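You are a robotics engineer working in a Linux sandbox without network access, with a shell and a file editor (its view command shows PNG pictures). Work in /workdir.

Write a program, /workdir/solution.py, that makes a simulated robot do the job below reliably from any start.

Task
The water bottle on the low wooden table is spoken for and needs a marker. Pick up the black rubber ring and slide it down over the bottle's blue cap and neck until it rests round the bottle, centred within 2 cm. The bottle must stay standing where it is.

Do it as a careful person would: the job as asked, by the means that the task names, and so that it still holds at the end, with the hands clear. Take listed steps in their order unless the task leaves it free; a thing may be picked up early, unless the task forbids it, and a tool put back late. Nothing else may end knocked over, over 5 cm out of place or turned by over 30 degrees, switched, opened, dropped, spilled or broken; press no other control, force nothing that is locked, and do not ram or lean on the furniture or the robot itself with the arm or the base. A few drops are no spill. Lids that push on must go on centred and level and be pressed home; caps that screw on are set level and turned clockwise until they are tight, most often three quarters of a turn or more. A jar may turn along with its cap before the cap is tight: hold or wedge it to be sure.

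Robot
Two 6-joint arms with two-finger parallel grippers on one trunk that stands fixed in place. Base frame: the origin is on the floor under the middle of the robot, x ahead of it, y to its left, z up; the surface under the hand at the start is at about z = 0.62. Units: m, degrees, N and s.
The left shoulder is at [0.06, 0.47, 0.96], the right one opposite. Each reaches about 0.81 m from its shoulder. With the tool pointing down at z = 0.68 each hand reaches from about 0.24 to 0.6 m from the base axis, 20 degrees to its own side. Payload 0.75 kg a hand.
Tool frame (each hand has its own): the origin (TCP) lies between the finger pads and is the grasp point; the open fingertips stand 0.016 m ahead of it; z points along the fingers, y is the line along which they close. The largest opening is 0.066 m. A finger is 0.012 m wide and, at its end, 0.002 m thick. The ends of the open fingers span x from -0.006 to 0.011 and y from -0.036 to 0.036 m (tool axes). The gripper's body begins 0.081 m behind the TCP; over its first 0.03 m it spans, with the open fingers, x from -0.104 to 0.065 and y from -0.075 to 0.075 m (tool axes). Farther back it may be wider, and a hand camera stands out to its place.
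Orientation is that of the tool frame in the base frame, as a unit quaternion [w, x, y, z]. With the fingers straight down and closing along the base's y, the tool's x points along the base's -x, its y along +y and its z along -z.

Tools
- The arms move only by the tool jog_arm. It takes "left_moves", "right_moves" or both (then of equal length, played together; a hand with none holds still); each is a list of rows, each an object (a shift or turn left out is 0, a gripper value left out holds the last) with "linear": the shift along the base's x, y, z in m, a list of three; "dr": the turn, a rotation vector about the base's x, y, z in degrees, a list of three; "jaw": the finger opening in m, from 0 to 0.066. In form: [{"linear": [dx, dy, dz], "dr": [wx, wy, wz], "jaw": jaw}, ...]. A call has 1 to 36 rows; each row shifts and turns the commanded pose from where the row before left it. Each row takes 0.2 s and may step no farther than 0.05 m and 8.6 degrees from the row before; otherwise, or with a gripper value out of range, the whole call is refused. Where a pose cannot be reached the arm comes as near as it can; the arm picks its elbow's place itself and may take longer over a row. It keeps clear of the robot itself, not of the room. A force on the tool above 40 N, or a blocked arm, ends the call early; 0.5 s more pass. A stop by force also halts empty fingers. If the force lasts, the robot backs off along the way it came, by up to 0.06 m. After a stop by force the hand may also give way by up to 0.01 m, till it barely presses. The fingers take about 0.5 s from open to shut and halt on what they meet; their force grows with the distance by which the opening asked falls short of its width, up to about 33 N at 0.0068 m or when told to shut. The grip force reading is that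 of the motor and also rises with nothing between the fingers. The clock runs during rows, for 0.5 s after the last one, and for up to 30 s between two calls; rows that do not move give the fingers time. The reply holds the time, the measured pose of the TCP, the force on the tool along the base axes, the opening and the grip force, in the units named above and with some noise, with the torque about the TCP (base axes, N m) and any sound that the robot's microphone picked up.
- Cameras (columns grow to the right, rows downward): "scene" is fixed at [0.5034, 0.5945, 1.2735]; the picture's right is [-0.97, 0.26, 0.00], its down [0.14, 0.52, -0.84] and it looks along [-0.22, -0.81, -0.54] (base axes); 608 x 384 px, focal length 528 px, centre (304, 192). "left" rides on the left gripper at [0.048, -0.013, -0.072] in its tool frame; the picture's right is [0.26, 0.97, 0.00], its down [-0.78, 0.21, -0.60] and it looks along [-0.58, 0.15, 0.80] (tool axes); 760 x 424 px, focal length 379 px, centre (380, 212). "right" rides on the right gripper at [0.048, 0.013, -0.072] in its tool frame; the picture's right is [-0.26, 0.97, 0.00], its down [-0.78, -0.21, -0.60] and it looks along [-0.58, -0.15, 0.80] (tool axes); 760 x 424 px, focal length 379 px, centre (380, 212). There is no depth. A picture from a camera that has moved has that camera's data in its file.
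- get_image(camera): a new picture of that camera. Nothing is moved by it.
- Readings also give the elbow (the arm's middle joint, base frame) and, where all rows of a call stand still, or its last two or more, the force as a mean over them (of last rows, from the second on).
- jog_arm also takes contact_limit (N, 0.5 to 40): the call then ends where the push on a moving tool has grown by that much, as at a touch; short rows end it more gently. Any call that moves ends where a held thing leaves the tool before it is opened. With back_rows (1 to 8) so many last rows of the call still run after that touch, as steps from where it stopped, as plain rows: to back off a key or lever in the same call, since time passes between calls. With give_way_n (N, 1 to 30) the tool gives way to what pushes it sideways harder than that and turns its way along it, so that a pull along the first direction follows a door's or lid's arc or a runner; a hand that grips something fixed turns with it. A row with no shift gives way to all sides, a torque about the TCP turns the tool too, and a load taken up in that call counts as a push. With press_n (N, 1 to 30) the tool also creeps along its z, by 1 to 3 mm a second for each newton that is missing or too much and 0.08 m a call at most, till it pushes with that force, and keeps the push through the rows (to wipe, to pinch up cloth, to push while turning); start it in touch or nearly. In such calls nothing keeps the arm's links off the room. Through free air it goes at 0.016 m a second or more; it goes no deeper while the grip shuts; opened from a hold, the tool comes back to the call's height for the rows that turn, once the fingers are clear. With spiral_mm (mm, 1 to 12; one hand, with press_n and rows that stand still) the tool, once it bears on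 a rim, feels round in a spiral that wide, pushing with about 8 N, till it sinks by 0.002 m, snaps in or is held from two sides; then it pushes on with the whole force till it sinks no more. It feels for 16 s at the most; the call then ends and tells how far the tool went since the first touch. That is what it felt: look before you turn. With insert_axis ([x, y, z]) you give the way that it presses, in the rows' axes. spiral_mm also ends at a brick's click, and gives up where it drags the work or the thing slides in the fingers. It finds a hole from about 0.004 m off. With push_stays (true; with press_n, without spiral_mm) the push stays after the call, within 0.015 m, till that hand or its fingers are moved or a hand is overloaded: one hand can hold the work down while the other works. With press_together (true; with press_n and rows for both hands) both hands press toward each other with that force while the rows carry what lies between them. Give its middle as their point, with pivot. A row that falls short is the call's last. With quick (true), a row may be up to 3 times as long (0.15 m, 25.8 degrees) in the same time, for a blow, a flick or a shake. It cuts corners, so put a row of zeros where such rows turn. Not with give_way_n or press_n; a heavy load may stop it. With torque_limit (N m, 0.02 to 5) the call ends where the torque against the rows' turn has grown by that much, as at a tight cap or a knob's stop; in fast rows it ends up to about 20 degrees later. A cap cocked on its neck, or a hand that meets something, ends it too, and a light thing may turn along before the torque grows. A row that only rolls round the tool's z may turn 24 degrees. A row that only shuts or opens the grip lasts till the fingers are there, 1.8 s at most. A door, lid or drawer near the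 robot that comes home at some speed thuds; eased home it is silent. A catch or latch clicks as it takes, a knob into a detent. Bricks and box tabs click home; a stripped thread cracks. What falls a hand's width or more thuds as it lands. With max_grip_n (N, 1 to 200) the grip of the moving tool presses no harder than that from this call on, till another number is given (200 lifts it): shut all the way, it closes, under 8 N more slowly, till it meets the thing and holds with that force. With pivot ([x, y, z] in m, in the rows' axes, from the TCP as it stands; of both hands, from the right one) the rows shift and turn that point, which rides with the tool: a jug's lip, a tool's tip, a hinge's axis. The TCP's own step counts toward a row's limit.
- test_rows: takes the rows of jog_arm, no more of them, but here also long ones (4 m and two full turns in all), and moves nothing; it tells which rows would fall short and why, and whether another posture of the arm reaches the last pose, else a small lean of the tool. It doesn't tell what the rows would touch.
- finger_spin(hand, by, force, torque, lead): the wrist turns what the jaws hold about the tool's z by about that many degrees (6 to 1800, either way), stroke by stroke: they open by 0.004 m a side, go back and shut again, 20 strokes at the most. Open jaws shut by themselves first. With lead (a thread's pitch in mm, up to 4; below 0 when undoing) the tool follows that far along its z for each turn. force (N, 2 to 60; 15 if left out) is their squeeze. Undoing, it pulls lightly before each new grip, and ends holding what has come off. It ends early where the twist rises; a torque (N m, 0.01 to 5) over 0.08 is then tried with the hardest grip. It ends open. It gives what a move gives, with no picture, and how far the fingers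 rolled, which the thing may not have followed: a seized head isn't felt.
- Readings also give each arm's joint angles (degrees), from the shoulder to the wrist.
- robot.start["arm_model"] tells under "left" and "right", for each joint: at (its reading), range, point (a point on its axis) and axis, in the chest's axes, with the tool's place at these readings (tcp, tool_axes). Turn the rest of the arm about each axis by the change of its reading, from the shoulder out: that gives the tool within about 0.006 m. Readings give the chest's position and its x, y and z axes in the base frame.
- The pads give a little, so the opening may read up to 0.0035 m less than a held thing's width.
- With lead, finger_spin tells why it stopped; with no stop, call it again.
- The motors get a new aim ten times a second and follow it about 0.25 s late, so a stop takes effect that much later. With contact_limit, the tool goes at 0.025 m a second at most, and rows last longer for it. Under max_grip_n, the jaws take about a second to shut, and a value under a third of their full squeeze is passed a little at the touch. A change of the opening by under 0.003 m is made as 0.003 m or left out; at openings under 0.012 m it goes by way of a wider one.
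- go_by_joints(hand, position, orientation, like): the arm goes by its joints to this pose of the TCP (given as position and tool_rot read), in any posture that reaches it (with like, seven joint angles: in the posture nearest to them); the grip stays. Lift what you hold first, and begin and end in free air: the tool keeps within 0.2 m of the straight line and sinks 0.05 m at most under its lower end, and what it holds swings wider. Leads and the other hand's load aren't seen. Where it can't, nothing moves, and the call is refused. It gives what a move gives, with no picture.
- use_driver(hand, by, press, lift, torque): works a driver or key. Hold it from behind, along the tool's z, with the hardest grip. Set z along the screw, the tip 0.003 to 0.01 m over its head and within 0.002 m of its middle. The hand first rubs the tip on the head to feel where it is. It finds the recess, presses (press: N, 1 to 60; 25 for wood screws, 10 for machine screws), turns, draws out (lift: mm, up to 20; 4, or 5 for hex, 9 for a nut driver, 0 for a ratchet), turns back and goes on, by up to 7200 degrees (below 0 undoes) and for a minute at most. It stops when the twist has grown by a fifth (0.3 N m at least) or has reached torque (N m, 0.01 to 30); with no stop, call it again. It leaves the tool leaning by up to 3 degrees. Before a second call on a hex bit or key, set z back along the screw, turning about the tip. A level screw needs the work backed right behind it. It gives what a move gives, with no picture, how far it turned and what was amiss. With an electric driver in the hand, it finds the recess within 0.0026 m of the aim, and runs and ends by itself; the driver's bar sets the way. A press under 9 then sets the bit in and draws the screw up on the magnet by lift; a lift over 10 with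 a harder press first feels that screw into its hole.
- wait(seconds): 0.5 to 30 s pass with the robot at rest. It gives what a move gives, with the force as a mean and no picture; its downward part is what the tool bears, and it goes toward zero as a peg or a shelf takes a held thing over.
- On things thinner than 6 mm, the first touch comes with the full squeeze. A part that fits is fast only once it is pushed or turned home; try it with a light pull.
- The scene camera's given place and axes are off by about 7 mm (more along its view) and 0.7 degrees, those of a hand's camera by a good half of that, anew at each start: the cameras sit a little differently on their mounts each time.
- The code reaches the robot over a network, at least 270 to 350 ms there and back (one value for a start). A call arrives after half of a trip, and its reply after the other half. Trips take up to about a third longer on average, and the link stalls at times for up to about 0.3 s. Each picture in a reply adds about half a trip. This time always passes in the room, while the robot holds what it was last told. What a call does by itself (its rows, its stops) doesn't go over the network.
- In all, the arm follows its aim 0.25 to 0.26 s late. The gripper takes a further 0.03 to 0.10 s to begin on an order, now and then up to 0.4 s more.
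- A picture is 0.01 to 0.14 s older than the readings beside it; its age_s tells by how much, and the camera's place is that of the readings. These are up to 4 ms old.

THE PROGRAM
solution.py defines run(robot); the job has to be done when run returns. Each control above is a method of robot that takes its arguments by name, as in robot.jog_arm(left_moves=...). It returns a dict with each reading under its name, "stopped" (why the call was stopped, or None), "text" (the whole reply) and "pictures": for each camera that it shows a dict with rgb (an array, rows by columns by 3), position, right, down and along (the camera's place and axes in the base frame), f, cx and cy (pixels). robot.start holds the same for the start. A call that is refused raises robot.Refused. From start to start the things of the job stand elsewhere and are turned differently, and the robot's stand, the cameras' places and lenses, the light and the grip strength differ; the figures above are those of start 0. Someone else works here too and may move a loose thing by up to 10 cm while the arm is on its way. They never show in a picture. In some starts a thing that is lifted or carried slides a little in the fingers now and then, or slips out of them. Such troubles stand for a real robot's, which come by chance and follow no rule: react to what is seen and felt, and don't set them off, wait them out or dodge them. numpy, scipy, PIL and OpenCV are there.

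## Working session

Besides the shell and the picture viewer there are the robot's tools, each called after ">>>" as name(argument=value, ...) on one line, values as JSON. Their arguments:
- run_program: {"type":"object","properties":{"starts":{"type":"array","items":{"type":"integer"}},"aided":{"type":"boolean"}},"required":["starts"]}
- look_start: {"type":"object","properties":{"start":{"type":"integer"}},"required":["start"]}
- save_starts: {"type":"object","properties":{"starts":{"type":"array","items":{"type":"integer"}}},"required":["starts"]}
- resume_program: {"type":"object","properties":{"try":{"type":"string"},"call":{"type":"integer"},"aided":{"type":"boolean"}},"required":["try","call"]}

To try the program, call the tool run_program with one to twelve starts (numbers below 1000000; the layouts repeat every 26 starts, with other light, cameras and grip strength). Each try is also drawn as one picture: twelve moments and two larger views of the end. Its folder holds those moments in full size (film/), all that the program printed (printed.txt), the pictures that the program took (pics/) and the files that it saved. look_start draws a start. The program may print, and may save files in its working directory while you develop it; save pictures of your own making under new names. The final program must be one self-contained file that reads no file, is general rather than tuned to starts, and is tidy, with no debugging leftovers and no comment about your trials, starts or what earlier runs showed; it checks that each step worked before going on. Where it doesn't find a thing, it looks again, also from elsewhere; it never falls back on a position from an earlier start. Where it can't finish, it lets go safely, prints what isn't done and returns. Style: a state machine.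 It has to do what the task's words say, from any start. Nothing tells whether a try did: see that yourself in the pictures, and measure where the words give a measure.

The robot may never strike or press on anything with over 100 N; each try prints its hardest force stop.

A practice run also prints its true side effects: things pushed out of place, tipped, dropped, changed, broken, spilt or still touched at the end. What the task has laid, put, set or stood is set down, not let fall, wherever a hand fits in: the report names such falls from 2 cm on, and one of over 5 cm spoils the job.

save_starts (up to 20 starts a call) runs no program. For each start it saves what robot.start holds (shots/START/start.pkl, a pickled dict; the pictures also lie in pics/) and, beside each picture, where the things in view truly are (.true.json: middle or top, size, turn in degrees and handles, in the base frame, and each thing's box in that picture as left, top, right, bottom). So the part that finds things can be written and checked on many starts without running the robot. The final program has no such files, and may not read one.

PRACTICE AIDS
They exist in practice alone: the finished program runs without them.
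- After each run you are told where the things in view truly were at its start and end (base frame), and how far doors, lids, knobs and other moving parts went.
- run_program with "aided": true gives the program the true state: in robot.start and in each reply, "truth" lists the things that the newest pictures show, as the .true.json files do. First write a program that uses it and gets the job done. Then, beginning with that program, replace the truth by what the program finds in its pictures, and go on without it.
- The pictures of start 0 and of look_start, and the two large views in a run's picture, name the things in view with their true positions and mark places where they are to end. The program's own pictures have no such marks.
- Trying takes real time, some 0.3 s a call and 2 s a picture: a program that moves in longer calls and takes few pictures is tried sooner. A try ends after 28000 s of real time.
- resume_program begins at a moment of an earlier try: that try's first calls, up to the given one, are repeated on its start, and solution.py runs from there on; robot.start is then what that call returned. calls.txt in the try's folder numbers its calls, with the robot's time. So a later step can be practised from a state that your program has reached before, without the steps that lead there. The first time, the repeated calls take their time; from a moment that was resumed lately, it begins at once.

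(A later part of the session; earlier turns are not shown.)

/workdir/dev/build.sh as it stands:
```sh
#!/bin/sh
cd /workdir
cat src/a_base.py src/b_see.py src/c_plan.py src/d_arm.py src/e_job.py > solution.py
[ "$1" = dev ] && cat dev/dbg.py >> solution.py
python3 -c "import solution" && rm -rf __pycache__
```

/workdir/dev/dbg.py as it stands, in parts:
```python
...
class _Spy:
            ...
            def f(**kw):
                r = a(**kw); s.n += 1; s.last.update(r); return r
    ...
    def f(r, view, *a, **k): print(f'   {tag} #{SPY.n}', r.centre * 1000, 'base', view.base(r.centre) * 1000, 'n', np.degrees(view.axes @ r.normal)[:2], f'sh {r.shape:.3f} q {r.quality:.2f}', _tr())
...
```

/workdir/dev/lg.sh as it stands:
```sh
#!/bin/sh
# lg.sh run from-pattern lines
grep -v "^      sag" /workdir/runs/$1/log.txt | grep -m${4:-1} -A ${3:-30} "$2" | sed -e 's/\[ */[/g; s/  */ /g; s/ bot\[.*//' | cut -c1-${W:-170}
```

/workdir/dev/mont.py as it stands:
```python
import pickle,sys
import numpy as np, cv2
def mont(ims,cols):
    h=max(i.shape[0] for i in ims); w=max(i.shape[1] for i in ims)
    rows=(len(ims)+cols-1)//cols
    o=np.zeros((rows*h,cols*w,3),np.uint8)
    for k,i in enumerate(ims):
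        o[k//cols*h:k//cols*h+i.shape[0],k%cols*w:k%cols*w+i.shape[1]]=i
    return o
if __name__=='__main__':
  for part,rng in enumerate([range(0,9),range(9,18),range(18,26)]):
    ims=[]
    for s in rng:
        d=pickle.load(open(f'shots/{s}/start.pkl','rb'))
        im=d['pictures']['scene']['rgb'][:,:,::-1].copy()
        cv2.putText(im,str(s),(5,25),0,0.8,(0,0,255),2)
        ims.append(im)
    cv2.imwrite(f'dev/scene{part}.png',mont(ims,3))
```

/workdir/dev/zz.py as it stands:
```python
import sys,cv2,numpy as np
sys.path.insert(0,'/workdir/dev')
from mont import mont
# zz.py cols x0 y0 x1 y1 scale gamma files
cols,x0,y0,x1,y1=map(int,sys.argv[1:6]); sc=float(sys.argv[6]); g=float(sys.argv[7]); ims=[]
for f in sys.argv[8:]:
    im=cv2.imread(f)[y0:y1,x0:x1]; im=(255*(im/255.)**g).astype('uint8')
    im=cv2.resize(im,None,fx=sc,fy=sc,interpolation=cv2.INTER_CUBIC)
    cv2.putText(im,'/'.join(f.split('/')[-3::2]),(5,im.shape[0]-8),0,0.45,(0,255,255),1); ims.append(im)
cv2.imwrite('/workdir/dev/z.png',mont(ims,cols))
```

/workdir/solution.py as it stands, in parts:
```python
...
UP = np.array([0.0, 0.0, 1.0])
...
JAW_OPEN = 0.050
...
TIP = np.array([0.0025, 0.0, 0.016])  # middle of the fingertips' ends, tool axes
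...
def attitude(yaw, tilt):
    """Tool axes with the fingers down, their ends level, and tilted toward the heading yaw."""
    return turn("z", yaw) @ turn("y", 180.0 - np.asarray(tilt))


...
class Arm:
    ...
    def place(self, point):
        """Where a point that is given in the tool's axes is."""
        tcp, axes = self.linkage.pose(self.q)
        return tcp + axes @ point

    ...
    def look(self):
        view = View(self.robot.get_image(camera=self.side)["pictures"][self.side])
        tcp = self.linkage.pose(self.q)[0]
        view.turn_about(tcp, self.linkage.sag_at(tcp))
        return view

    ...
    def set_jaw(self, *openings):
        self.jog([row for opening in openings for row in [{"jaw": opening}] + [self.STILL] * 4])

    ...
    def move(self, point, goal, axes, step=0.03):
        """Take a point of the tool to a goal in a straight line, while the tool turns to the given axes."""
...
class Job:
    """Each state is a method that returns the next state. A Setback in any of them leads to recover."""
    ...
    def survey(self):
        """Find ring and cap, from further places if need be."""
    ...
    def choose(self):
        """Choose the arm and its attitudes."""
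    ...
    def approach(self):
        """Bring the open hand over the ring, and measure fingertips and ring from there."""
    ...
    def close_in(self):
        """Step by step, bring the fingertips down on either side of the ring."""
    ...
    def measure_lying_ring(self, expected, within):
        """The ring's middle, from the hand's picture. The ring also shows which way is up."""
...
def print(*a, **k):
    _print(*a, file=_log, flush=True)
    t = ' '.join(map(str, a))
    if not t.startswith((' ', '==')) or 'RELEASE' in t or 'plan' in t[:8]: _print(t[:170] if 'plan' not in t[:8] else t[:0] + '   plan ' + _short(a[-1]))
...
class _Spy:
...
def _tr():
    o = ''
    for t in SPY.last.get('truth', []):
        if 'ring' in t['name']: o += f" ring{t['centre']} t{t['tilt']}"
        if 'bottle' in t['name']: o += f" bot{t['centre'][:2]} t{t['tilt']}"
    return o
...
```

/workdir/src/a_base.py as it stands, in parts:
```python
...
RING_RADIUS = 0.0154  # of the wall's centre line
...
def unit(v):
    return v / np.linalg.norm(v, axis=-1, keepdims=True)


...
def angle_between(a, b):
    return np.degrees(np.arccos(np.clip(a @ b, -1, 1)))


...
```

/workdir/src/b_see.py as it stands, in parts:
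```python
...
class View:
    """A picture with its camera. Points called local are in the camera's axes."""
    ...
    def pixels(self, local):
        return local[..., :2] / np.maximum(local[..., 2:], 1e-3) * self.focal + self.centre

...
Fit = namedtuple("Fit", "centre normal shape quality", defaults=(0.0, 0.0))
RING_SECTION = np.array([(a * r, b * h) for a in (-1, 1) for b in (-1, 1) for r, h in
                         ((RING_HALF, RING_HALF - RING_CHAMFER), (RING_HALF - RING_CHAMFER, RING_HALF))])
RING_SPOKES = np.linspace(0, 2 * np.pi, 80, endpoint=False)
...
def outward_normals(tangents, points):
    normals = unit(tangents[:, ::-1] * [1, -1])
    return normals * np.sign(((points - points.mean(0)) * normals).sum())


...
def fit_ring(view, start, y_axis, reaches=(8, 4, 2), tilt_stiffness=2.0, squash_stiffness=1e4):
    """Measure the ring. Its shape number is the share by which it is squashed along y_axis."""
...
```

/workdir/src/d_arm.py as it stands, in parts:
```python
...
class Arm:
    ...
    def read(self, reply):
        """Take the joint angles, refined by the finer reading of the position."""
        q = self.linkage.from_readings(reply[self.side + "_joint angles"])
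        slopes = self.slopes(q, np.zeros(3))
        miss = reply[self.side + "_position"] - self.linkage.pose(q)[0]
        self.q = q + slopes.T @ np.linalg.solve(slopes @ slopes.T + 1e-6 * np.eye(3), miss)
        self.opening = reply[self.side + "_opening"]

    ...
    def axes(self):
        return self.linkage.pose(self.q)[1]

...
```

```bash
cd /workdir && dev/lg.sh 027_start4 "== approach" 62
```

```text
== approach #1 t=0.0 ring[0.312, 0.096, 0.623] t0
 mv #2 r n19 to [310.25 -439.26 1010.3 ] err [0.18 0.4 10.31] dq [-0.86 -0.48 -1.56 1.21 1.69 -0.87] load [0.86 0.48 1.62 -1.22 -1.78 0.87] F [13.6, 2.4, 2.4] m39.4
 jaw (0.05,) 0.05 0.0 ring[0.312, 0.096, 0.623] t0
 mv #4 l n21 to [299.02 93.53 892.62] err [-1.15 3.21 -7.47] dq [-0.04 0.21 1.24 0.35 -0.72 -0.38] load [0.01 -0.21 -1.24 -0.19 0.72 0.02] F [-13.0, 19.1, -2.5] m24.8
 mv #6 l n6 to [302.95 89.89 804.51] err [2.76 -0.21 1.72] dq [0.26 0.13 -0.62 0.03 0.44 -0.11] load [-0.26 -0.34 -0.61 -0.12 0.28 0.14] F [2.3, -4.3, 5.8] m25.4
 mv #8 l n8 to [296.61 92.48 682.13] err [-3.65 2.31 -1.88] dq [-0.27 -0.42 1.38 0.11 -0.97 -0.08] load [0.02 0.09 -2. -0.19 1.25 -0.08] F [-9.4, 15.9, 8.3] m12.4
 tips #10 [0.5 -16.76 97.18] base [293.02 94.26 685.3 ] n [-14.09 13.46] sh 0.050 q 1.00 ring[0.312, 0.096, 0.623] t0
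 ring #11 [-3.78 -33.52 157.6 ] base [295.5 94.5 622.5] n [0. -0.] sh 0.000 q 0.00 ring[0.312, 0.096, 0.623] t0
 ring #11 [11.3 -21.53 160.95] base [313.64 101.57 624.24] n [-0.71 -1.34] sh -0.000 q 1.00 ring[0.312, 0.096, 0.623] t0
 offset [18.96 5.34 -2.38]
== close_in #11 t=18.6 ring[0.312, 0.096, 0.623] t0
 step [19.9 5.83 -36.94]
 mv #12 l n6 to [317.72 97.3 645.29] err [1.38 -0.63 0.18] dq [0.21 -0.04 -0.04 -0.29 -0.24 0.02] load [-0.19 0.12 -1.95 -0.01 1.34 -0.21] F [-14.0, 17.2, 8.8] m5.5
 ring #13 [-1.42 -26.34 119.72] base [312.05 100.12 623.78] n [-0.4 -0.15] sh -0.000 q 0.99 ring[0.312, 0.096, 0.623] t0
 step [-3.4 2.03 -15.59]
 mv #14 l n3 to [312.72 99.29 629.76] err [-1.49 -0.08 -0.01] dq [-0.12 0.07 -0.07 -0.08 0.27 0.23] load [-0.07 0.06 -1.88 -0.08 1.07 -0.33] F [-10.7, 15.7, 11.1] m3.6
 ring #15 [0.08 -16.7 106.46] base [311.8 99.96 623.7 ] n [0.04 -0.28] sh -0.000 q 0.84 ring[0.312, 0.096, 0.623] t0
 step [1.02 0.37 -6.65]
 mv #16 l n1 to [312.46 101.87 622.49] err [-0.08 1.16 -0.58] dq [0.08 -0.12 0.42 -0.01 -0.34 -0.1 ] load [-0.15 0.18 -2.3 -0.07 1.41 -0.23] F [-11.1, 13.6, 9.7] m2.6
 ring #17 [-1.77 -13.16 99.62] base [311.57 99.81 624. ] n [-0.11 0.1 ] sh -0.000 q 0.77 ring[0.312, 0.096, 0.623] t0
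 step [0.79 -2.08 -2.18]
 mv #18 l n1 to [312.85 100.99 620.7 ] err [0.15 0.14 0.36] dq [-0.02 -0.01 -0.06 0.11 0.13 -0.6 ] load [-0.13 0.18 -2.24 -0.18 1.27 0.37] F [-14.2, 21.9, 12.5] m2.2
 ring #19 [-0.96 -13.36 98.05] base [311.68 99.69 623.72] n [-0.25 -0.15] sh -0.000 q 0.82 ring[0.312, 0.096, 0.623] t0
 step [0.52 -1.3 -0.65]
 mv #20 l n1 to [312.9 100.88 620.62] err [-0.17 0.69 0.55] dq [-0. -0.11 0.16 0.09 0.07 -0.2 ] load [-0.13 0.3 -2.4 -0.27 1.2 0.57] F [-13.7, 22.5, 13.4] m2.1
 ring #21 [-0.91 -13.39 98.02] base [311.69 99.59 623.89] n [0.09 -0.2 ] sh -0.000 q 0.79 ring[0.312, 0.096, 0.623] t0
 step [0.48 -1.28 -0.41]
 mv #22 l n1 to [312.71 100.26 620.8 ] err [-0.47 0.21 0.58] dq [-0.04 0.01 -0.09 0.01 0.31 0. ] load [-0.09 0.29 -2.31 -0.28 0.89 0.57] F [-14.3, 22.7, 14.4] m2.0
 ring #23 [-0.39 -13.5 97.94] base [311.58 99.34 624.05] n [0.11 0.41] sh 0.000 q 0.80 ring[0.312, 0.096, 0.623] t0
== grip #23 t=32.1 ring[0.312, 0.096, 0.623] t0
Setback in grip: the left arm was stopped: stopped in row 2 (left hand): the held thing left the tool; the commanded pose is now the measured one
== recover #24 t=34.4 ring[0.312, 0.096, 0.623] t0
 jaw (0.05,) 0.0503 0.0 ring[0.312, 0.096, 0.623] t0
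 mv #27 l n8 to [319.19 96.78 676.72] err [0.09 1.16 -5. ] dq [0.04 1.03 -0.89 0.14 0.53 -0.17] load [-0.05 -1.02 0.89 -0.05 -0.53 -0.1 ] F [13.2, -18.2, -12.3] m9.0
 mv #28 l n13 to [320.34 91.46 897.38] err [1.19 -4.13 -2.68] dq [-0.21 1.47 -2.05 0.08 0.98 -0.03] load [0.17 -2.49 2.93 -0.03 -1.52 -0.01] F [-1.2, 0.6, -8.9] m20.8
== survey #28 t=43.3 ring[0.312, 0.096, 0.623] t0
== choose #29 t=43.3 ring[0.312, 0.096, 0.623] t0
 plan [314.46 99.84 620.12] [287.15 179.41 845. ] Plan(cost=np.float64(3.114061169662573), side='left', pick=Approach(cost=np.float64(3.114061169662573), yaw=np.float64(-
== approach #29 t=43.3 ring[0.312, 0.096, 0.623] t0
 jaw (0.05,) 0.0503 0.1 ring[0.312, 0.096, 0.623] t0
 mv #31 l n3 to [317.9 97.9 902.6] err [0.52 0.67 2.69] dq [0.12 -0.79 0.72 -0.05 -0.69 -0.14] load [0.05 -1.7 2.21 0.08 -0.83 0.13] F [15.4, -22.4, 0.5] m26.7
 mv #33 l n7 to [317.13 99.4 804.47] err [-0.18 2.07 2.66] dq [0.15 -0.78 0.87 -0.03 -0.34 -0.19] load [-0.09 -0.92 1.34 0.07 -0.48 0.07] F [-3.8, 6.9, 4.3] m27.1
 mv #35 l n8 to [314.6 100.82 683.45] err [-2.68 3.26 1.55] dq [-0.12 -0.59 1.04 0.21 0.01 -0.12] load [0.03 -0.33 0.3 -0.04 -0.49 0.16] F [-10.4, 14.9, 7.8] m13.2
 tips #37 [0.49 -16.74 96.91] base [310.78 102.49 686.46] n [-13.26 11.59] sh 0.050 q 1.00 ring[0.312, 0.096, 0.623] t0
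 ring #38 [-7.11 -35.65 156.7 ] base [311.57 99.52 623.37] n [-0.12 -0.07] sh 0.000 q 1.00 ring[0.312, 0.096, 0.623] t0
 offset [18.03 4.71 -2.8 ]
== close_in #38 t=53.8 ring[0.312, 0.096, 0.623] t0
 step [0.13 -2.58 -37.99]
 mv #39 l n5 to [313.83 99.38 645.89] err [-0.89 1.18 0.42] dq [-0. -0.32 0.63 -0.01 -0.33 0.13] load [0.05 -0.01 -0.33 -0.01 -0.16 0.06] F [-9.2, 14.5, 8.6] m8.2
 ring #40 [-2.28 -23.53 121.14] base [311.15 99.26 623.53] n [0.36 -0. ] sh 0.000 q 0.94 ring[0.312, 0.096, 0.623] t0
 step [0.06 -0.74 -16.11]
 mv #41 l n3 to [314.5 100. 629.88] err [0.57 1.43 0.16] dq [0.2 -0.28 0.58 -0.11 -0.46 -0.07] load [-0.17 0.28 -0.91 0.17 0.4 -0.04] F [-10.5, 14.8, 9.2] m5.8
 ring #42 [-1.9 -18.48 106.11] base [311.25 99.4 623.79] n [-0.23 -0.1 ] sh -0.000 q 0.81 ring[0.312, 0.096, 0.623] t0
 step [-1.03 -0.96 -6.66]
 mv #43 l n1 to [312.39 99.54 623.33] err [-0.53 -1.08 0.13] dq [-0.26 0.06 -0.19 0.31 0.1 0. ] load [0.08 0.22 -0.72 -0.13 0.3 -0.04] F [-11.9, 17.2, 9.9] m4.7
 ring #44 [-0.15 -14.68 100.48] base [311.3 99.21 623.61] n [-0.05 -0.1 ] sh 0.000 q 0.79 ring[0.312, 0.096, 0.623] t0
 step [1.03 -0.57 -2.98]
 mv #45 l n1 to [313.34 100.62 620.45] err [0.66 0.95 0.09] dq [0.14 -0.03 0.08 -0.01 0.02 -0.1 ] load [-0.06 0.26 -0.8 -0.13 0.28 0.06] F [-12.4, 16.8, 11.6] m4.2
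 ring #46 [-1.3 -13.9 97.64] base [311.19 99.15 623.7 ] n [0.27 0.05] sh 0.000 q 0.76 ring[0.312, 0.096, 0.623] t0
 step [-0.05 -1.67 -0.45]
 mv #47 l n1 to [313.46 100.4 620.46] err [0.21 0.79 0.43] dq [0.09 0.13 -0.31 -0. 0.58 0. ] load [-0.14 0.12 -0.49 -0.13 -0.3 0.06] F [-12.3, 20.2, 12.4] m3.9
 ring #48 [-1.05 -14.04 97.65] base [311.45 99.6 623.76] n [-0.24 -0.27] sh -0.000 q 0.75 ring[0.312, 0.096, 0.623] t0
== grip #48 t=65.3 ring[0.312, 0.096, 0.623] t0
```

```bash
cd /workdir && grep -v "^      sag" runs/027_start4/log.txt | grep -A 9 "== grip" | sed -e 's/\[ */[/g; s/  */ /g; s/ bot\[.*//' | cut -c1-150 | sed -n '11,45p'; grep -n "== grip" runs/027_start4/log.txt | cut -c1-40; ls runs/027_start4/pics | grep png | sed -n 20,45p | tr '\n' ' '
```

```text
--
== grip #48 t=65.3 ring[0.312, 0.096, 0.623] t0
 jaw (0.032,) 0.0322 0.0 ring[0.313, 0.097, 0.623] t0
 ring #50 [0.1 -14.91 98.03] base [312.83 100.81 623.1 ] n [-0.04 0.37] sh 0.080 q 0.57 ring[0.313, 0.097, 0.623] t0
 ring #50 [0.08 -14.31 95.09] base [312.35 100.76 626.06] n [0.06 -0.7 ] sh 0.140 q 0.41 ring[0.313, 0.097, 0.623] t0
 ring #50 [0.1 -14.77 97.39] base [312.73 100.8 623.74] n [-0.05 0.31] sh 0.094 q 0.57 ring[0.313, 0.097, 0.623] t0
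== lift #50 t=67.9 ring[0.313, 0.097, 0.623] t0
 mv #52 l n8 to [314.55 94.07 675.73] err [-1.74 -2.71 -5.73] dq [-0.24 1.1 -1. -0.33 0.06 -0.1 ] load [0.06 -0.96 0.59 -0.12 -0.29 -0.11] F [11.9, -1
 mv #53 l n13 to [319.28 93.52 899.13] err [2.95 -3.3 -0.9 ] dq [0.08 1.24 -1.99 -0.04 0.97 0.18] load [-0.03 -2.2 2.58 -0.17 -1.26 -0.07] F [-1.1, 1.
 ring #54 [0.91 -6.47 69.69] base [315.13 93.06 931.32] n [-0.01 0.4 ] sh 0.094 q 0.04 ring[0.313, 0.096, 0.623] t0
 ring #54 [-0.67 -6.6 68.93] base [314.07 91.77 931.88] n [15.85 -3.7 ] sh 0.094 q 0.07 ring[0.313, 0.096, 0.623] t0
--
== grip #74 t=98.0 ring[0.313, 0.096, 0.623] t0
 jaw (0.032,) 0.0307 2.8 ring[0.312, 0.096, 0.623] t0
 ring #76 [0.18 -15.27 100.24] base [312.08 99.28 620.84] n [0.05 0.93] sh 0.080 q 0.47 ring[0.312, 0.096, 0.623] t0
 ring #76 [0.08 -14.65 96.77] base [311.42 99.2 624.31] n [0.15 -0.33] sh 0.140 q 0.67 ring[0.312, 0.096, 0.623] t0
 ring #76 [0.11 -14.75 97.21] base [311.49 99.24 623.86] n [0.18 0.72] sh 0.133 q 0.65 ring[0.312, 0.096, 0.623] t0
== lift #76 t=100.4 ring[0.312, 0.096, 0.623] t0
 mv #78 l n8 to [317.72 97.47 675.72] err [0.8 0.46 -5.93] dq [0.02 1.02 -0.75 0.24 0.02 -0.1 ] load [0.05 -0.95 0.53 -0.28 -0.35 0.05] F [10.9, -13.6
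 mv #79 l n13 to [318.34 93.81 898.44] err [1.5 -3.13 -1.6 ] dq [-0. 1.06 -1.52 -0.18 0.71 0.11] load [0.06 -2.01 2.05 0.02 -1.05 0. ] F [-1.0, 1.0, -
 ring #80 [0.11 -14.75 97.21] base [316.37 94.06 902.11] n [0.01 0.68] sh 0.133 q 0.00 ring[0.312, 0.097, 0.623] t0
 ring #80 [-1.1 -4.06 63.22] base [313.52 91.08 937.52] n [3.79 1.37] sh 0.133 q 0.07 ring[0.312, 0.097, 0.623] t0
--
== grip #104 t=134.9 ring[0.312, 0.097, 0.623] t0
 jaw (0.032,) 0.0318 0.0 ring[0.31, 0.094, 0.623] t0
 ring #106 [0.15 -15.13 98.65] base [309.6 97.62 622.44] n [-0.02 0.46] sh 0.080 q 0.53 ring[0.31, 0.094, 0.623] t0
 ring #106 [0.07 -14.5 95.3 ] base [309. 97.54 625.79] n [0.07 -0.66] sh 0.140 q 0.46 ring[0.31, 0.094, 0.623] t0
 ring #106 [0.12 -14.9 97.28] base [309.34 97.61 623.81] n [-0.02 0.22] sh 0.105 q 0.56 ring[0.31, 0.094, 0.623] t0
== lift #106 t=137.7 ring[0.31, 0.094, 0.623] t0
 mv #108 l n8 to [317.32 97.53 675.16] err [1.38 0.2 -6.41] dq [0.19 1.29 -1.17 -0.09 0.32 -0.03] load [-0.13 -0.84 0.61 -0.03 -0.59 0.03] F [11.3, -1
 mv #109 l n13 to [316.25 92.89 896.99] err [0.18 -4.4 -3. ] dq [-0.3 0.95 -1.12 -0.01 0.11 0.02] load [0.19 -1.79 1.73 -0.07 -0.7 0.25] F [-0.3, 0.7,
 ring #110 [0.17 -6.26 70.27] base [312.01 91.69 928.71] n [-0.36 0.59] sh 0.105 q 0.04 ring[0.311, 0.095, 0.623] t0
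 ring #110 [-0.6 -6.76 68.03] base [310.5 91.41 930.58] n [15.88 -6.94] sh 0.105 q 0.07 ring[0.311, 0.095, 0.623] t0
--
== grip #134 t=171.7 ring[0.311, 0.095, 0.623] t0
40:== grip #23 t=32.1  ring[0.312, 0.096
79:== grip #48 t=65.3  ring[0.312, 0.096
128:== grip #74 t=98.0  ring[0.313, 0.09
185:== grip #104 t=134.9  ring[0.312, 0.
242:== grip #134 t=171.7  ring[0.311, 0.
281:== grip #159 t=204.2  ring[0.31, 0.0
326:== grip #183 t=235.7  ring[0.313, 0.
371:== grip #207 t=267.0  ring[0.312, 0.
416:== grip #231 t=298.1  ring[0.312, 0.
473:== grip #261 t=335.0  ring[0.311, 0.
042_scene.png 043_left.png 044_left.png 046_left.png 049_left.png 051_left.png 053_left.png 056_left.png 058_left.png 059_scene.png 063_left.png 064_scene.png 067_scene.png 069_scene.png 071_scene.png 072_left.png 073_left.png 075_left.png 078_left.png 080_left.png 082_left.png 085_left.png 087_left.png 088_scene.png 092_left.png 093_scene.png 
```

```bash
cd /workdir && dev/lg.sh 027_start5 "== close_in" 32
```

```text
== close_in #11 t=16.4 ring[0.381, -0.137, 0.623] t0
 step [14.77 17.53 -35.67]
 mv #12 r n6 to [373.16 -138.06 643.14] err [0.53 -1.31 -0.34] dq [-0.17 -0.05 0.26 0.02 -0.33 0.07] load [0.43 0.18 -1.63 -1.45 0.66 1.68] F [-11.4, -13.2, 8.0] m19.1
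 ring #13 [-3.67 -24.26 126.76] base [383.13 -134.29 614.62] n [-0.08 0.22] sh 0.000 q 1.00 ring[0.381, -0.137, 0.623] t0
 step [5.63 3.18 -14.58]
 mv #14 r n3 to [378.5 -135.2 628.24] err [-0.21 -0.4 -0.31] dq [-0.05 0.04 -0.02 0.17 0.09 -0.1 ] load [0.48 0.14 -1.62 -1.53 0.57 1.88] F [-11.6, -12.9, 9.0] m16.0
 ring #15 [-3.47 -18.95 111.48] base [383.04 -134.57 614.8 ] n [-0.04 0.03] sh 0.000 q 1.00 ring[0.381, -0.137, 0.623] t0
 step [1.74 1.54 -5.84]
 mv #16 r n1 to [378.54 -135.16 621.96] err [-0.29 -0.08 -0.42] dq [0.04 0.05 0. -0.1 -0.02 0.2 ] load [0.46 0.08 -1.62 -1.43 0.59 1.68] F [-8.8, -11.1, 8.4] m14.9
 ring #17 [-3.17 -14.81 106.85] base [383.25 -134.45 614.92] n [0.06 0.04] sh 0.000 q 1.00 ring[0.381, -0.137, 0.623] t0
 step [2.54 2.27 -1.94]
 mv #18 r n1 to [380.81 -132.89 620.55] err [0.74 0.97 0.54] dq [0.01 -0.01 -0.15 -0. -0.01 -0. ] load [0.44 0.09 -1.47 -1.43 0.6 1.68] F [-11.6, -12.1, 8.5] m14.5
 ring #19 [-4.36 -16.01 103.67] base [383.33 -134.92 614.93] n [0.05 -0.03] sh 0.000 q 1.00 ring[0.381, -0.137, 0.623] t0
== grip #19 t=26.5 ring[0.381, -0.137, 0.623] t0
 jaw (0.032,) 0.0323 1.2 ring[0.381, -0.136, 0.623] t0
 ring #21 [-3.65 -16.49 104.5 ] base [383.67 -133.54 613.97] n [-0.91 -0.11] sh 0.080 q 0.93 ring[0.381, -0.136, 0.623] t0
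 ring #21 [-3.36 -15.59 99.65] base [381.39 -134.71 618.2 ] n [0.73 2.79] sh 0.140 q 0.90 ring[0.381, -0.136, 0.623] t0
 ring #21 [-3.59 -16.31 103.54] base [383.22 -133.77 614.8 ] n [-0.84 0.58] sh 0.094 q 0.93 ring[0.381, -0.136, 0.623] t0
== lift #21 t=29.2 ring[0.381, -0.136, 0.623] t0
 mv #23 r n8 to [366.02 -143.12 676.76] err [1.6 2.26 -1.08] dq [0.03 0.5 -0.88 0.08 0.46 -0.11] load [0.4 -0.43 -0.6 -1.63 0.22 1.68] F [10.2, 10.8, -11.9] m22.8
 mv #24 r n13 to [366.29 -147.98 900.15] err [1.81 -2.42 0.15] dq [-0.07 0.13 -0.23 -0.75 0.5 1.04] load [0.48 -0.56 -0.37 -0.9 -0.28 0.66] F [-0.4, -1.5, -10.9] m50.9
 ring #25 [-3.59 -16.31 103.54] base [368.41 -149.92 894.41] n [-1.03 1.45] sh 0.094 q 0.00 ring[0.374, -0.137, 0.623] t0
 ring #25 [-2.15 -9.48 74.34] base [355.64 -156.17 920.85] n [-14.72 -17.9 ] sh 0.094 q 0.09 ring[0.374, -0.137, 0.623] t0
 ring #25 [-1.21 -10.56 74.94] base [354.79 -155.56 919.7 ] n [-37.72 -12.04] sh 0.094 q 0.10 ring[0.374, -0.137, 0.623] t0
 ring #25 [-1.12 -9.27 73.99] base [355.05 -155.33 921.26] n [-24.38 -1.06] sh 0.094 q 0.10 ring[0.374, -0.137, 0.623] t0
 ring #25 [-2.58 -9.6 66.6 ] base [351.41 -159.26 926.58] n [-6.84 -29.04] sh 0.094 q 0.11 ring[0.374, -0.137, 0.623] t0
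 ring #25 [-1.29 -9.68 77.22] base [356.69 -154.51 918.57] n [-11.5 3.09] sh 0.094 q 0.07 ring[0.374, -0.137, 0.623] t0
Setback in lift: the ring has left the fingers
== recover #25 t=36.9 ring[0.374, -0.137, 0.623] t0
== survey #25 t=36.9 ring[0.374, -0.137, 0.623] t0
== choose #26 t=36.9 ring[0.374, -0.137, 0.623] t0
 plan [370.86 -129.27 619.38] [460.17 123.63 845. ] Plan(cost=np.float64(5.414602904719639), side='right', pick=Approach(cost=np.float64(0.3848822663125863), yaw=np.float
== approach #26 t=36.9 ring[0.374, -0.137, 0.623] t0
```

```bash
cd /workdir && ls runs/027_start5/pics | grep png | sed -n 8,16p | tr '\n' ' '; python3 dev/zz.py 3 230 40 530 280 1.6 0.6 runs/027_start4/pics/056_left.png runs/027_start4/pics/058_left.png runs/027_start4/pics/087_left.png runs/027_start5/pics/022_right.png runs/027_start5/pics/024_right.png runs/027_start0/pics/026_left.png
```

```text
011_right.png 012_right.png 014_right.png 017_right.png 019_right.png 021_right.png 024_right.png 025_scene.png 029_right.png [ WARN:0@0.044] global loadsave.cpp:275 findDecoder imread_('runs/027_start5/pics/022_right.png'): can't open/read file: check file path/integrity
Traceback (most recent call last):
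  File "/workdir/dev/zz.py", line 7, in <module>
    im=cv2.imread(f)[y0:y1,x0:x1]; im=(255*(im/255.)**g).astype('uint8')
       ~~~~~~~~~~~~~^^^^^^^^^^^^^
TypeError: 'NoneType' object is not subscriptable
```

View /workdir/dev/z.png

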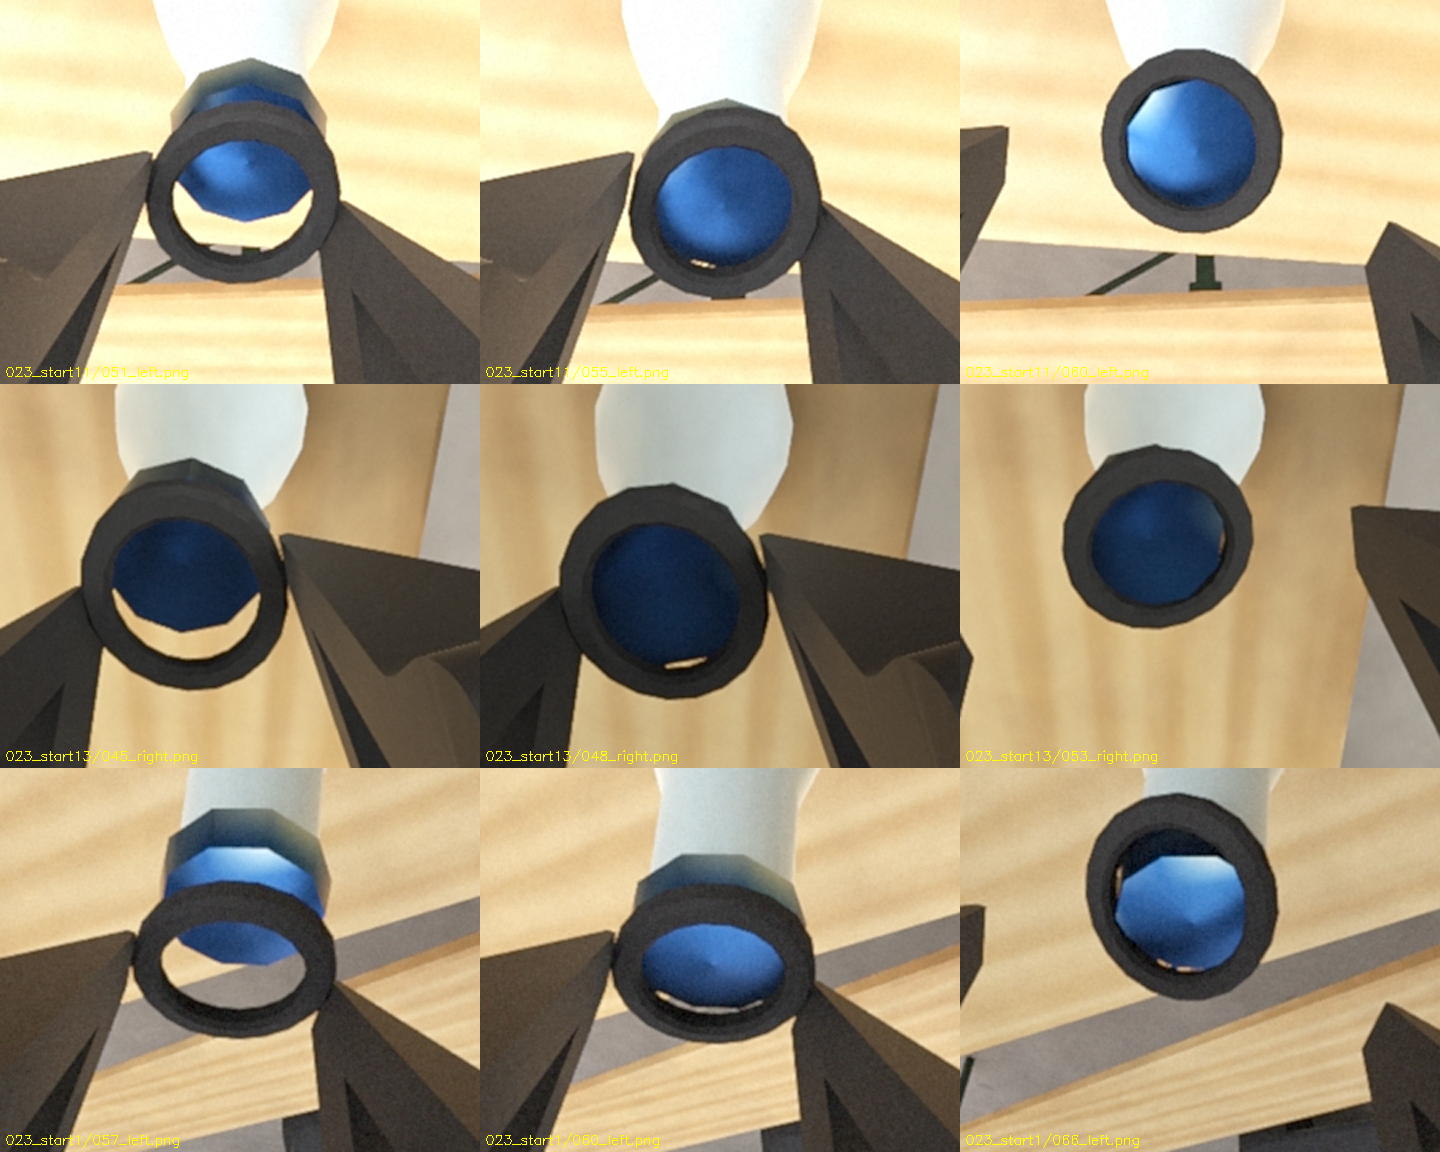

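```bash
cd /workdir && python3 dev/zz.py 3 230 60 530 300 1.6 0.6 runs/027_start4/pics/056_left.png runs/027_start4/pics/058_left.png runs/027_start4/pics/087_left.png runs/027_start5/pics/021_right.png runs/027_start5/pics/024_right.png $(ls runs/027_start0/pics/02[5-7]_left.png | tail -1)
```

```text
(no output)
```

View /workdir/dev/z.png

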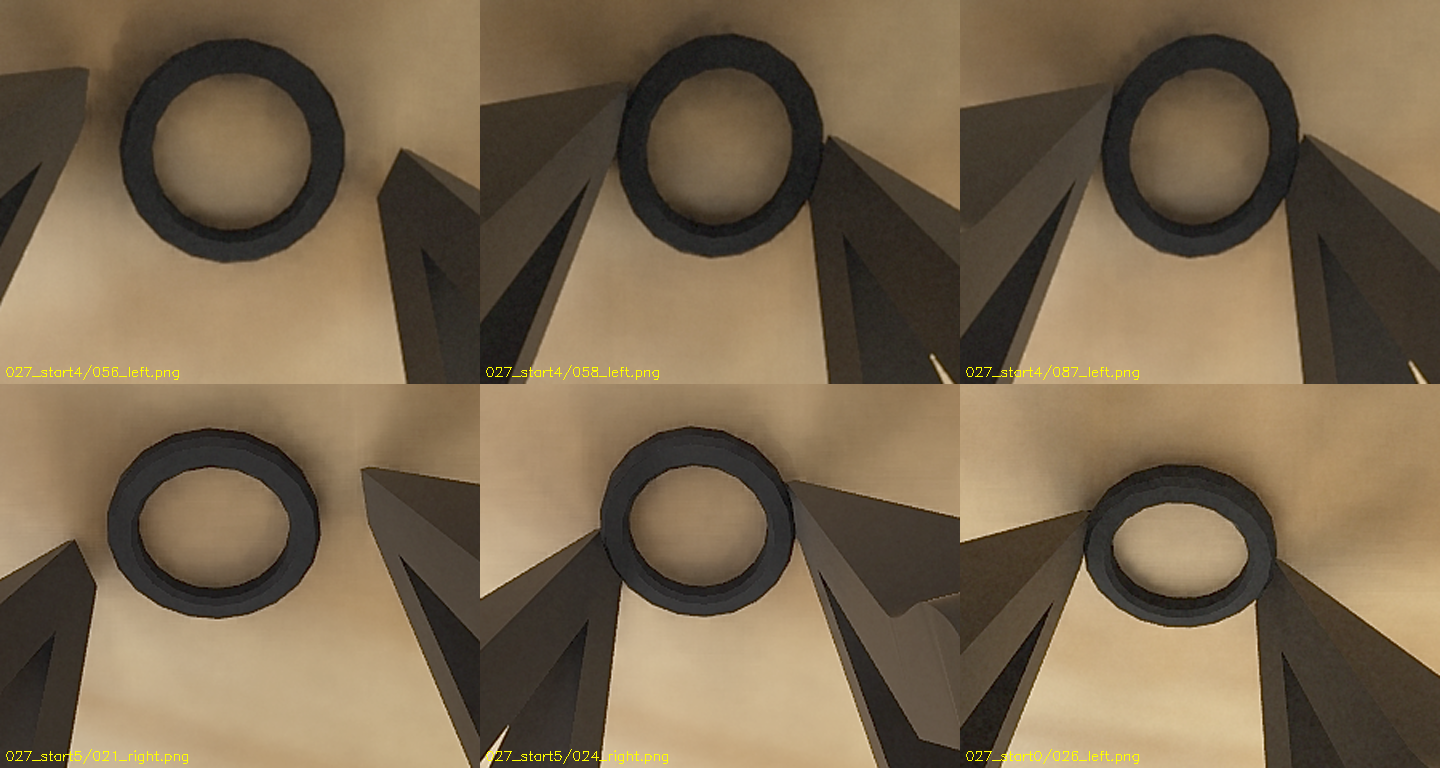

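```bash
cd /workdir && cat > dev/e15.py <<'EOF'

_gp = grasp_point
def run(robot):
    global SPY, TIP_CLEARANCE, grasp_point
    SPY = _Spy(robot); job = Job(SPY)
    job.survey(); job.choose(); job.approach()
    arm, pick = job.arm, job.plan.pick; axes = attitude(pick.yaw, pick.tilt)
    for jaw, clear, dx in [(.032,.0015,0),(.028,.0003,0),(.028,.0015,0),(.032,.0003,0),(.024,.0003,0),(.032,.0008,.003),(.030,.0008,0)]*2:
        TIP_CLEARANCE = clear
        grasp_point = lambda t, dx=dx: _gp(t) + np.array([-np.sign(t)*dx*-1, 0, 0]) @ attitude(0, t)
        try:
            job.close_in()
            point = arm.tips + grasp_point(pick.tilt); miss = (arm.place(point) - job.lying)
            out = f'X jaw {jaw} clear {clear} dx {dx} miss {(miss @ attitude(pick.yaw,0))*1000*[1,1,-1]}'
            try: arm.set_jaw(jaw)
            except Setback: out += ' LEFT-in-grip'
            out += f' op {arm.opening} f {SPY.last[arm.side+"_grasp_force"]}'
            p0 = arm.place(TIP)
            try: arm.move(TIP, p0 + 0.02*UP, axes, step=0.015)
            except Setback: out += ' LEFT-in-lift'
            arm.look(); print(out, f'then f {SPY.last[arm.side+"_grasp_force"]}', _tr()[:34])
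            try: arm.move(TIP, p0 + 0.002*UP, axes, step=0.015); arm.set_jaw(JAW_OPEN)
            except Setback: arm.set_jaw(JAW_OPEN)
        except Setback as e: print('X', e)
        arm.move(TIP, p0 + 0.025*UP, axes, step=0.015)
        job.measure_lying_ring(job.lying, 0.04)
EOF
sh dev/build.sh dev; cat dev/e15.py >> solution.py; rm -f log.txt
```

```text
(no output)
```

>>> run_program(starts=[4,5], aided=true)

```text
start 4: the program ran to its end; ended at 512 s after 415 calls; force stops 0; side effects: none; picture: runs/028_start4/film.png
truly, at the start (base frame, m): rubber sealing ring middle [0.312, 0.096, 0.623], turned -128.0 degrees; water bottle middle [0.281, 0.175, 0.733], turned 70.0 degrees; copper washer middle [0.41, -0.077, 0.622], turned 90.0 degrees
truly, at the end (base frame, m): rubber sealing ring middle [0.334, 0.078, 0.623], turned -74.0 degrees; water bottle middle [0.281, 0.175, 0.733], turned 70.0 degrees; copper washer middle [0.41, -0.077, 0.622], turned 90.0 degrees
   plan left c2.4 yaw -43 tilt -20.0 spot None
X jaw 0.032 clear 0.0015 dx 0 miss [0.49 0.25 0.35] op 0.0322 f 0.5 then f 0.2  ring[0.311, 0.097, 0.639] t0 bot[
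X jaw 0.028 clear 0.0003 dx 0 miss [-0.54 -0.28  0.53] op 0.0281 f 1.3 then f 1.5  ring[0.31, 0.097, 0.639] t0 bot[0
X jaw 0.028 clear 0.0015 dx 0 miss [ 0.59  0.18 -0.05] op 0.0281 f 1.0 then f 1.4  ring[0.314, 0.093, 0.64] t0 bot[0
X jaw 0.032 clear 0.0003 dx 0 miss [1.19 0.79 0.11] op 0.0329 f 4.4 LEFT-in-lift then f 0.1  ring[0.314, 0.092, 0.623] t0 bot[
X the fingers did not get round the ring
X the fingers did not get round the ring
X the fingers did not get round the ring
X the fingers did not get round the ring
X the fingers did not get round the ring
X the fingers did not get round the ring
X the fingers did not get round the ring
X the fingers did not get round the ring
X the fingers did not get round the ring
X the fingers did not get round the ring

start 5: the program ran to its end; ended at 360 s after 279 calls; force stops 0; side effects: none; picture: runs/028_start5/film.png
truly, at the start (base frame, m): rubber sealing ring middle [0.381, -0.137, 0.623], turned -128.0 degrees; water bottle middle [0.462, 0.117, 0.733], turned 171.0 degrees; copper washer middle [0.516, -0.25, 0.622], turned 90.0 degrees
truly, at the end (base frame, m): rubber sealing ring middle [0.374, -0.133, 0.623], turned -115.0 degrees; water bottle middle [0.462, 0.117, 0.733], turned 171.0 degrees; copper washer middle [0.516, -0.25, 0.622], turned 90.0 degrees
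   plan right c4.9 yaw 46 tilt 5.0 spot [0.31 0.01 0.62]
X jaw 0.032 clear 0.0015 dx 0 miss [ 0.66  0.25 -0.64] op 0.0323 f 1.2 then f 0.7  ring[0.382, -0.135, 0.64] t1 bot[
X jaw 0.028 clear 0.0003 dx 0 miss [ 0.17  0.27 -0.12] op 0.0287 f 1.1 then f 1.2  ring[0.384, -0.133, 0.64] t0 bot[
X jaw 0.028 clear 0.0015 dx 0 miss [-1.12  0.11 -0.5 ] op 0.028 f 0.7 then f 1.0  ring[0.382, -0.135, 0.64] t0 bot[
X jaw 0.032 clear 0.0003 dx 0 miss [0.55 0.04 0.29] op 0.0322 f 0.9 then f 0.3  ring[0.383, -0.134, 0.64] t0 bot[
X jaw 0.024 clear 0.0003 dx 0 miss [-0.15  1.    0.2 ] op 0.0231 f 3.6 then f 3.2  ring[0.384, -0.135, 0.641] t0 bot
X jaw 0.032 clear 0.0008 dx 0.003 miss [-1.   -0.66  0.15] op 0.0323 f 0.2 then f 0.5  ring[0.382, -0.137, 0.64] t0 bot[
X jaw 0.03 clear 0.0008 dx 0 miss [-0.7   0.22  0.34] op 0.0286 f 1.0 then f 1.0  ring[0.381, -0.136, 0.64] t0 bot[
X jaw 0.032 clear 0.0015 dx 0 miss [-1.21  0.01  0.36] op 0.0319 f 1.5 then f 0.2  ring[0.379, -0.138, 0.623] t0 bot
X jaw 0.028 clear 0.0003 dx 0 miss [ 0.87 -0.81 -0.14] op 0.0281 f 1.1 then f 0.8  ring[0.381, -0.136, 0.641] t1 bot
X jaw 0.028 clear 0.0015 dx 0 miss [1.12 0.06 0.51] op 0.0281 f 0.8 then f 0.8  ring[0.379, -0.137, 0.641] t1 bot
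X jaw 0.032 clear 0.0003 dx 0 miss [-0.3   0.17 -0.24] op 0.0323 f 0.9 then f 0.0  ring[0.377, -0.137, 0.623] t0 bot
X jaw 0.024 clear 0.0003 dx 0 miss [0.62 0.18 0.03] op 0.0251 f 2.2 then f 2.3  ring[0.377, -0.136, 0.64] t0 bot[
X jaw 0.032 clear 0.0008 dx 0.003 miss [0.81 0.51 0.59] op 0.0323 f 0.4 then f 0.1  ring[0.376, -0.136, 0.623] t0 bot
X jaw 0.03 clear 0.0008 dx 0 miss [ 0.1   0.41 -0.29] op 0.0304 f 0.8 then f 0.0  ring[0.377, -0.135, 0.623] t0 bot
```

```bash
cd /workdir && grep -v "^      sag" runs/028_start4/log.txt | grep -m1 -B 14 "X the fingers" | grep -v "ring #" | sed -e 's/\[ */[/g; s/  */ /g; s/ bot\[.*//' | cut -c1-190
cat > dev/tsq.py <<'EOF'
import json,glob,re
from PIL import Image
exec(open('src/a_base.py').read()); exec(open('src/b_see.py').read())
np.set_printoptions(precision=2,suppress=True,linewidth=200)
def load(f):
    d=json.load(open(f.replace('.png','.json'))); d=dict(d); d['rgb']=np.array(Image.open(f))[...,:3]; return d
old=ring_outline
def new(view, centre, axes, squash):
    spokes = np.column_stack([np.cos(RING_SPOKES), np.sin(RING_SPOKES) * (1 - squash)]) @ axes[:, :2].T
    return None
calls=[l.split() for l in open('runs/028_start5/calls.txt')]
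print(json.load(open(sorted(glob.glob('runs/028_start5/pics/*right.json'))[5])))
EOF
python3 dev/tsq.py; grep -n "^X" runs/028_start5/log.txt | cut -c1-60 | head -5; grep -B4 -m5 "^X jaw" runs/028_start5/log.txt | grep "mv\|ring #" | cut -c1-60
```

```text
 mv #98 l n4 to [342.76 71.13 647.43] err [5.97 -9.04 17.26] dq [-0.01 -2.31 0.56 -0.14 -0.57 -0.2 ] load [0.02 -0.75 0.09 0.09 0.18 -0.12] F [-11.5, 13.9, 5.4] m0.3
 step [-6.34 9.41 -16.85]
 mv #100 l n4 to [343.84 69.32 651.94] err [7.2 -10.79 21.71] dq [0.01 -2.36 -0.29 -0.21 0.41 -0.2 ] load [0. -0.8 0.38 0.18 -0.35 -0.12] F [-14.9, 20.3, 7.1] m0.2
 step [-6.96 11.11 -19.51]
 mv #102 l n4 to [343.75 70.61 652.07] err [6.64 -9.47 19.96] dq [-0.03 -2.27 -0.05 -0.01 0.25 -0.23] load [0.01 -0.8 0.45 0.16 -0.59 -0.12] F [-16.3, 22.2, 9.9] m0.2
 step [-7.07 9.77 -19.49]
 mv #104 l n4 to [344.92 69.26 650.82] err [8.05 -10.75 18.52] dq [-0.02 -1.87 -0.68 0.09 0.19 -0.01] load [0.05 -0.79 1.13 0.06 -0.66 -0.02] F [4.2, -5.1, 2.8] m0.3
 step [-8.58 11.45 -18.77]
 mv #106 l n4 to [340.6 75.76 641.84] err [4.16 -4.85 9.96] dq [-0.01 -1.41 0.46 0.17 -0.49 -0.03] load [0.05 -0.78 0.67 -0.04 -0.17 -0.02] F [5.6, -5.8, 2.4] m0.3
X the fingers did not get round the ring
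{'position': [0.3319, -0.1613, 0.7064], 'right': [-0.5178, 0.8553, -0.0204], 'down': [0.6429, 0.4048, 0.6502], 'along': [0.5644, 0.3236, -0.7595], 'f': 379.1, 'cx': 380.0, 'cy': 212.0, 'age_s': 0.05}
37:X jaw 0.032 clear 0.0015 dx 0 miss [ 0.66  0.25 -0.64] op
66:X jaw 0.028 clear 0.0003 dx 0 miss [ 0.17  0.27 -0.12] op
107:X jaw 0.028 clear 0.0015 dx 0 miss [-1.12  0.11 -0.5 ] o
140:X jaw 0.032 clear 0.0003 dx 0 miss [0.55 0.04 0.29] op 0
173:X jaw 0.024 clear 0.0003 dx 0 miss [-0.15  1.    0.2 ] o
   ring #21 [ -3.75 -15.79 103.94] base [ 383.45 -134.98  61
   mv #23 r n4 to [ 382.14 -132.27  638.74] err [ 1.37  1.47
   ring #38 [ -4.02 -15.55 103.2 ] base [ 385.41 -130.56  61
   mv #40 r n4 to [ 385.05 -129.29  637.74] err [ 0.32  1.53
   ring #61 [ -4.16 -17.12 102.9 ] base [ 386.01 -132.56  61
   mv #63 r n4 to [ 383.52 -130.78  638.05] err [-0.69 -0.47
   ring #80 [ -3.41 -15.41 103.45] base [ 385.01 -132.79  61
   mv #82 r n4 to [ 383.52 -131.19  637.55] err [-1.11  1.19
   ring #99 [ -4.56 -16.   103.24] base [ 385.95 -134.42  61
   mv #101 r n4 to [ 384.51 -131.48  638.24] err [ 0.99  0.3
```

```bash
cd /workdir && cat > dev/pic.py <<'EOF'
import json,glob
import numpy as np
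from PIL import Image
def load(f):
    d=dict(json.load(open(f.replace('.png','.json')))); d['rgb']=np.array(Image.open(f))[...,:3]; return d
def pics(run):
    fs=[f for f in sorted(glob.glob(f'/workdir/runs/{run}/pics/*.png')) if '/000_' not in f]
    ns=[int(l.split()[0]) for l in open(f'/workdir/runs/{run}/calls.txt') if 'get_image' in l]
    assert len(fs)==len(ns),(len(fs),len(ns))
    return dict(zip(ns,fs))
if __name__=='__main__':
    import sys; P=pics(sys.argv[1]); print(' '.join(P[int(n)] for n in sys.argv[2:]))
EOF
cat > dev/tsq.py <<'EOF'
import sys; sys.path.insert(0,'dev')
from pic import *
exec(open('src/a_base.py').read()); exec(open('src/b_see.py').read())
np.set_printoptions(precision=2,suppress=True,linewidth=200)
old=ring_outline
def new(view, centre, axes, squash):
    spokes = np.column_stack([np.cos(RING_SPOKES), np.sin(RING_SPOKES) * (1 - squash)]) @ axes[:, :2].T
    wall = np.column_stack([np.cos(RING_SPOKES)*(1-squash), np.sin(RING_SPOKES)]); wall=unit(wall) @ axes[:, :2].T
    middle = view.pixels(centre + RING_RADIUS * spokes)
    normals = outward_normals(np.roll(middle, -1, 0) - np.roll(middle, 1, 0), middle)
    corners = view.pixels(centre + spokes[:, None] * RING_RADIUS + wall[:,None]* RING_SECTION[:, :1] + RING_SECTION[:, 1:] * axes[:, 2])
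    reach, each = (corners * normals[:, None]).sum(2), np.arange(len(spokes))
    return np.r_[corners[each, reach.argmax(1)], corners[each, reach.argmin(1)]], np.r_[normals, -normals]
P=pics('028_start5'); y=unit(np.array([0.97,-0.21,-0.15]))
for n,jaw in ((21,32.3),(38,28.7),(61,28.0),(80,32.2),(99,23.1)):
    v0=View(load(P[n])); v=View(load(P[n+3]))
    f0=fit_ring(v0,Fit(np.array([-.004,-.016,.1035]),v0.axes.T@UP),y,(14,8,4,2),20)
    print(n,jaw,'before',f0.centre*1000,f0.quality)
    for name,o in (('scaled',old),('wall',new)):
        ring_outline=o
        f=fit_ring(v,f0._replace(shape=(35.5-jaw)/35.8),y,(8,4,2,2),tilt_stiffness=300,squash_stiffness=0.1)
        g=fit_ring(v,f,y,(4,2,2),tilt_stiffness=2,squash_stiffness=0.1)
        print('   ',name,'stiff',(f.centre-f0.centre)*1000,round(f.shape,3),f.quality,' free',(g.centre-f0.centre)*1000,round(g.shape,3),g.quality,round(angle_between(g.normal,f0.normal),1))
    ring_outline=old
EOF
python3 dev/tsq.py; python3 dev/zz.py 3 260 60 500 260 2 0.6 $(python3 dev/pic.py 028_start5 24 64 102)
```

```text
21 32.3 before [ -3.75 -15.79 103.94] 1.0
    scaled stiff [ 0.33 -0.82  1.07] 0.1 0.9375  free [ 0.35 -0.85  1.21] 0.103 0.9375 1.1
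    wall stiff [ 0.3  -0.86  1.31] 0.094 0.88125  free [ 0.24 -1.19  2.97] 0.082 0.9125 1.8
38 28.7 before [ -4.02 -15.55 103.2 ] 1.0
    scaled stiff [ 0.38 -0.2  -0.61] 0.199 0.9375  free [ 0.42  0.05 -1.92] 0.206 0.925 2.2
    wall stiff [ 0.34 -0.3  -0.03] 0.187 0.75  free [ 0.28 -0.39  0.53] 0.173 0.7625 2.3
61 28.0 before [ -4.17 -17.12 102.92] 1.0
    scaled stiff [ 0.28  0.15 -0.17] 0.207 0.95  free [ 0.32  0.38 -1.36] 0.215 0.94375 1.4
    wall stiff [0.23 0.07 0.34] 0.197 0.74375  free [ 0.18 -0.06  1.01] 0.185 0.75 1.5
80 32.2 before [ -3.41 -15.41 103.46] 1.0
    scaled stiff [-0.13 -0.19 -0.65] 0.098 0.93125  free [-0.12 -0.11 -1.06] 0.101 0.93125 0.4
    wall stiff [-0.15 -0.22 -0.42] 0.092 0.9125  free [-0.21 -0.37  0.42] 0.081 0.89375 0.9
99 23.1 before [ -4.57 -16.   103.26] 1.0
    scaled stiff [ 0.87 -0.22 -0.31] 0.343 0.94375  free [ 0.92  0.01 -1.49] 0.35 0.94375 1.2
    wall stiff [ 0.82 -0.5   1.2 ] 0.29 0.625  free [ 0.71 -0.82  2.95] 0.275 0.625 2.8
```

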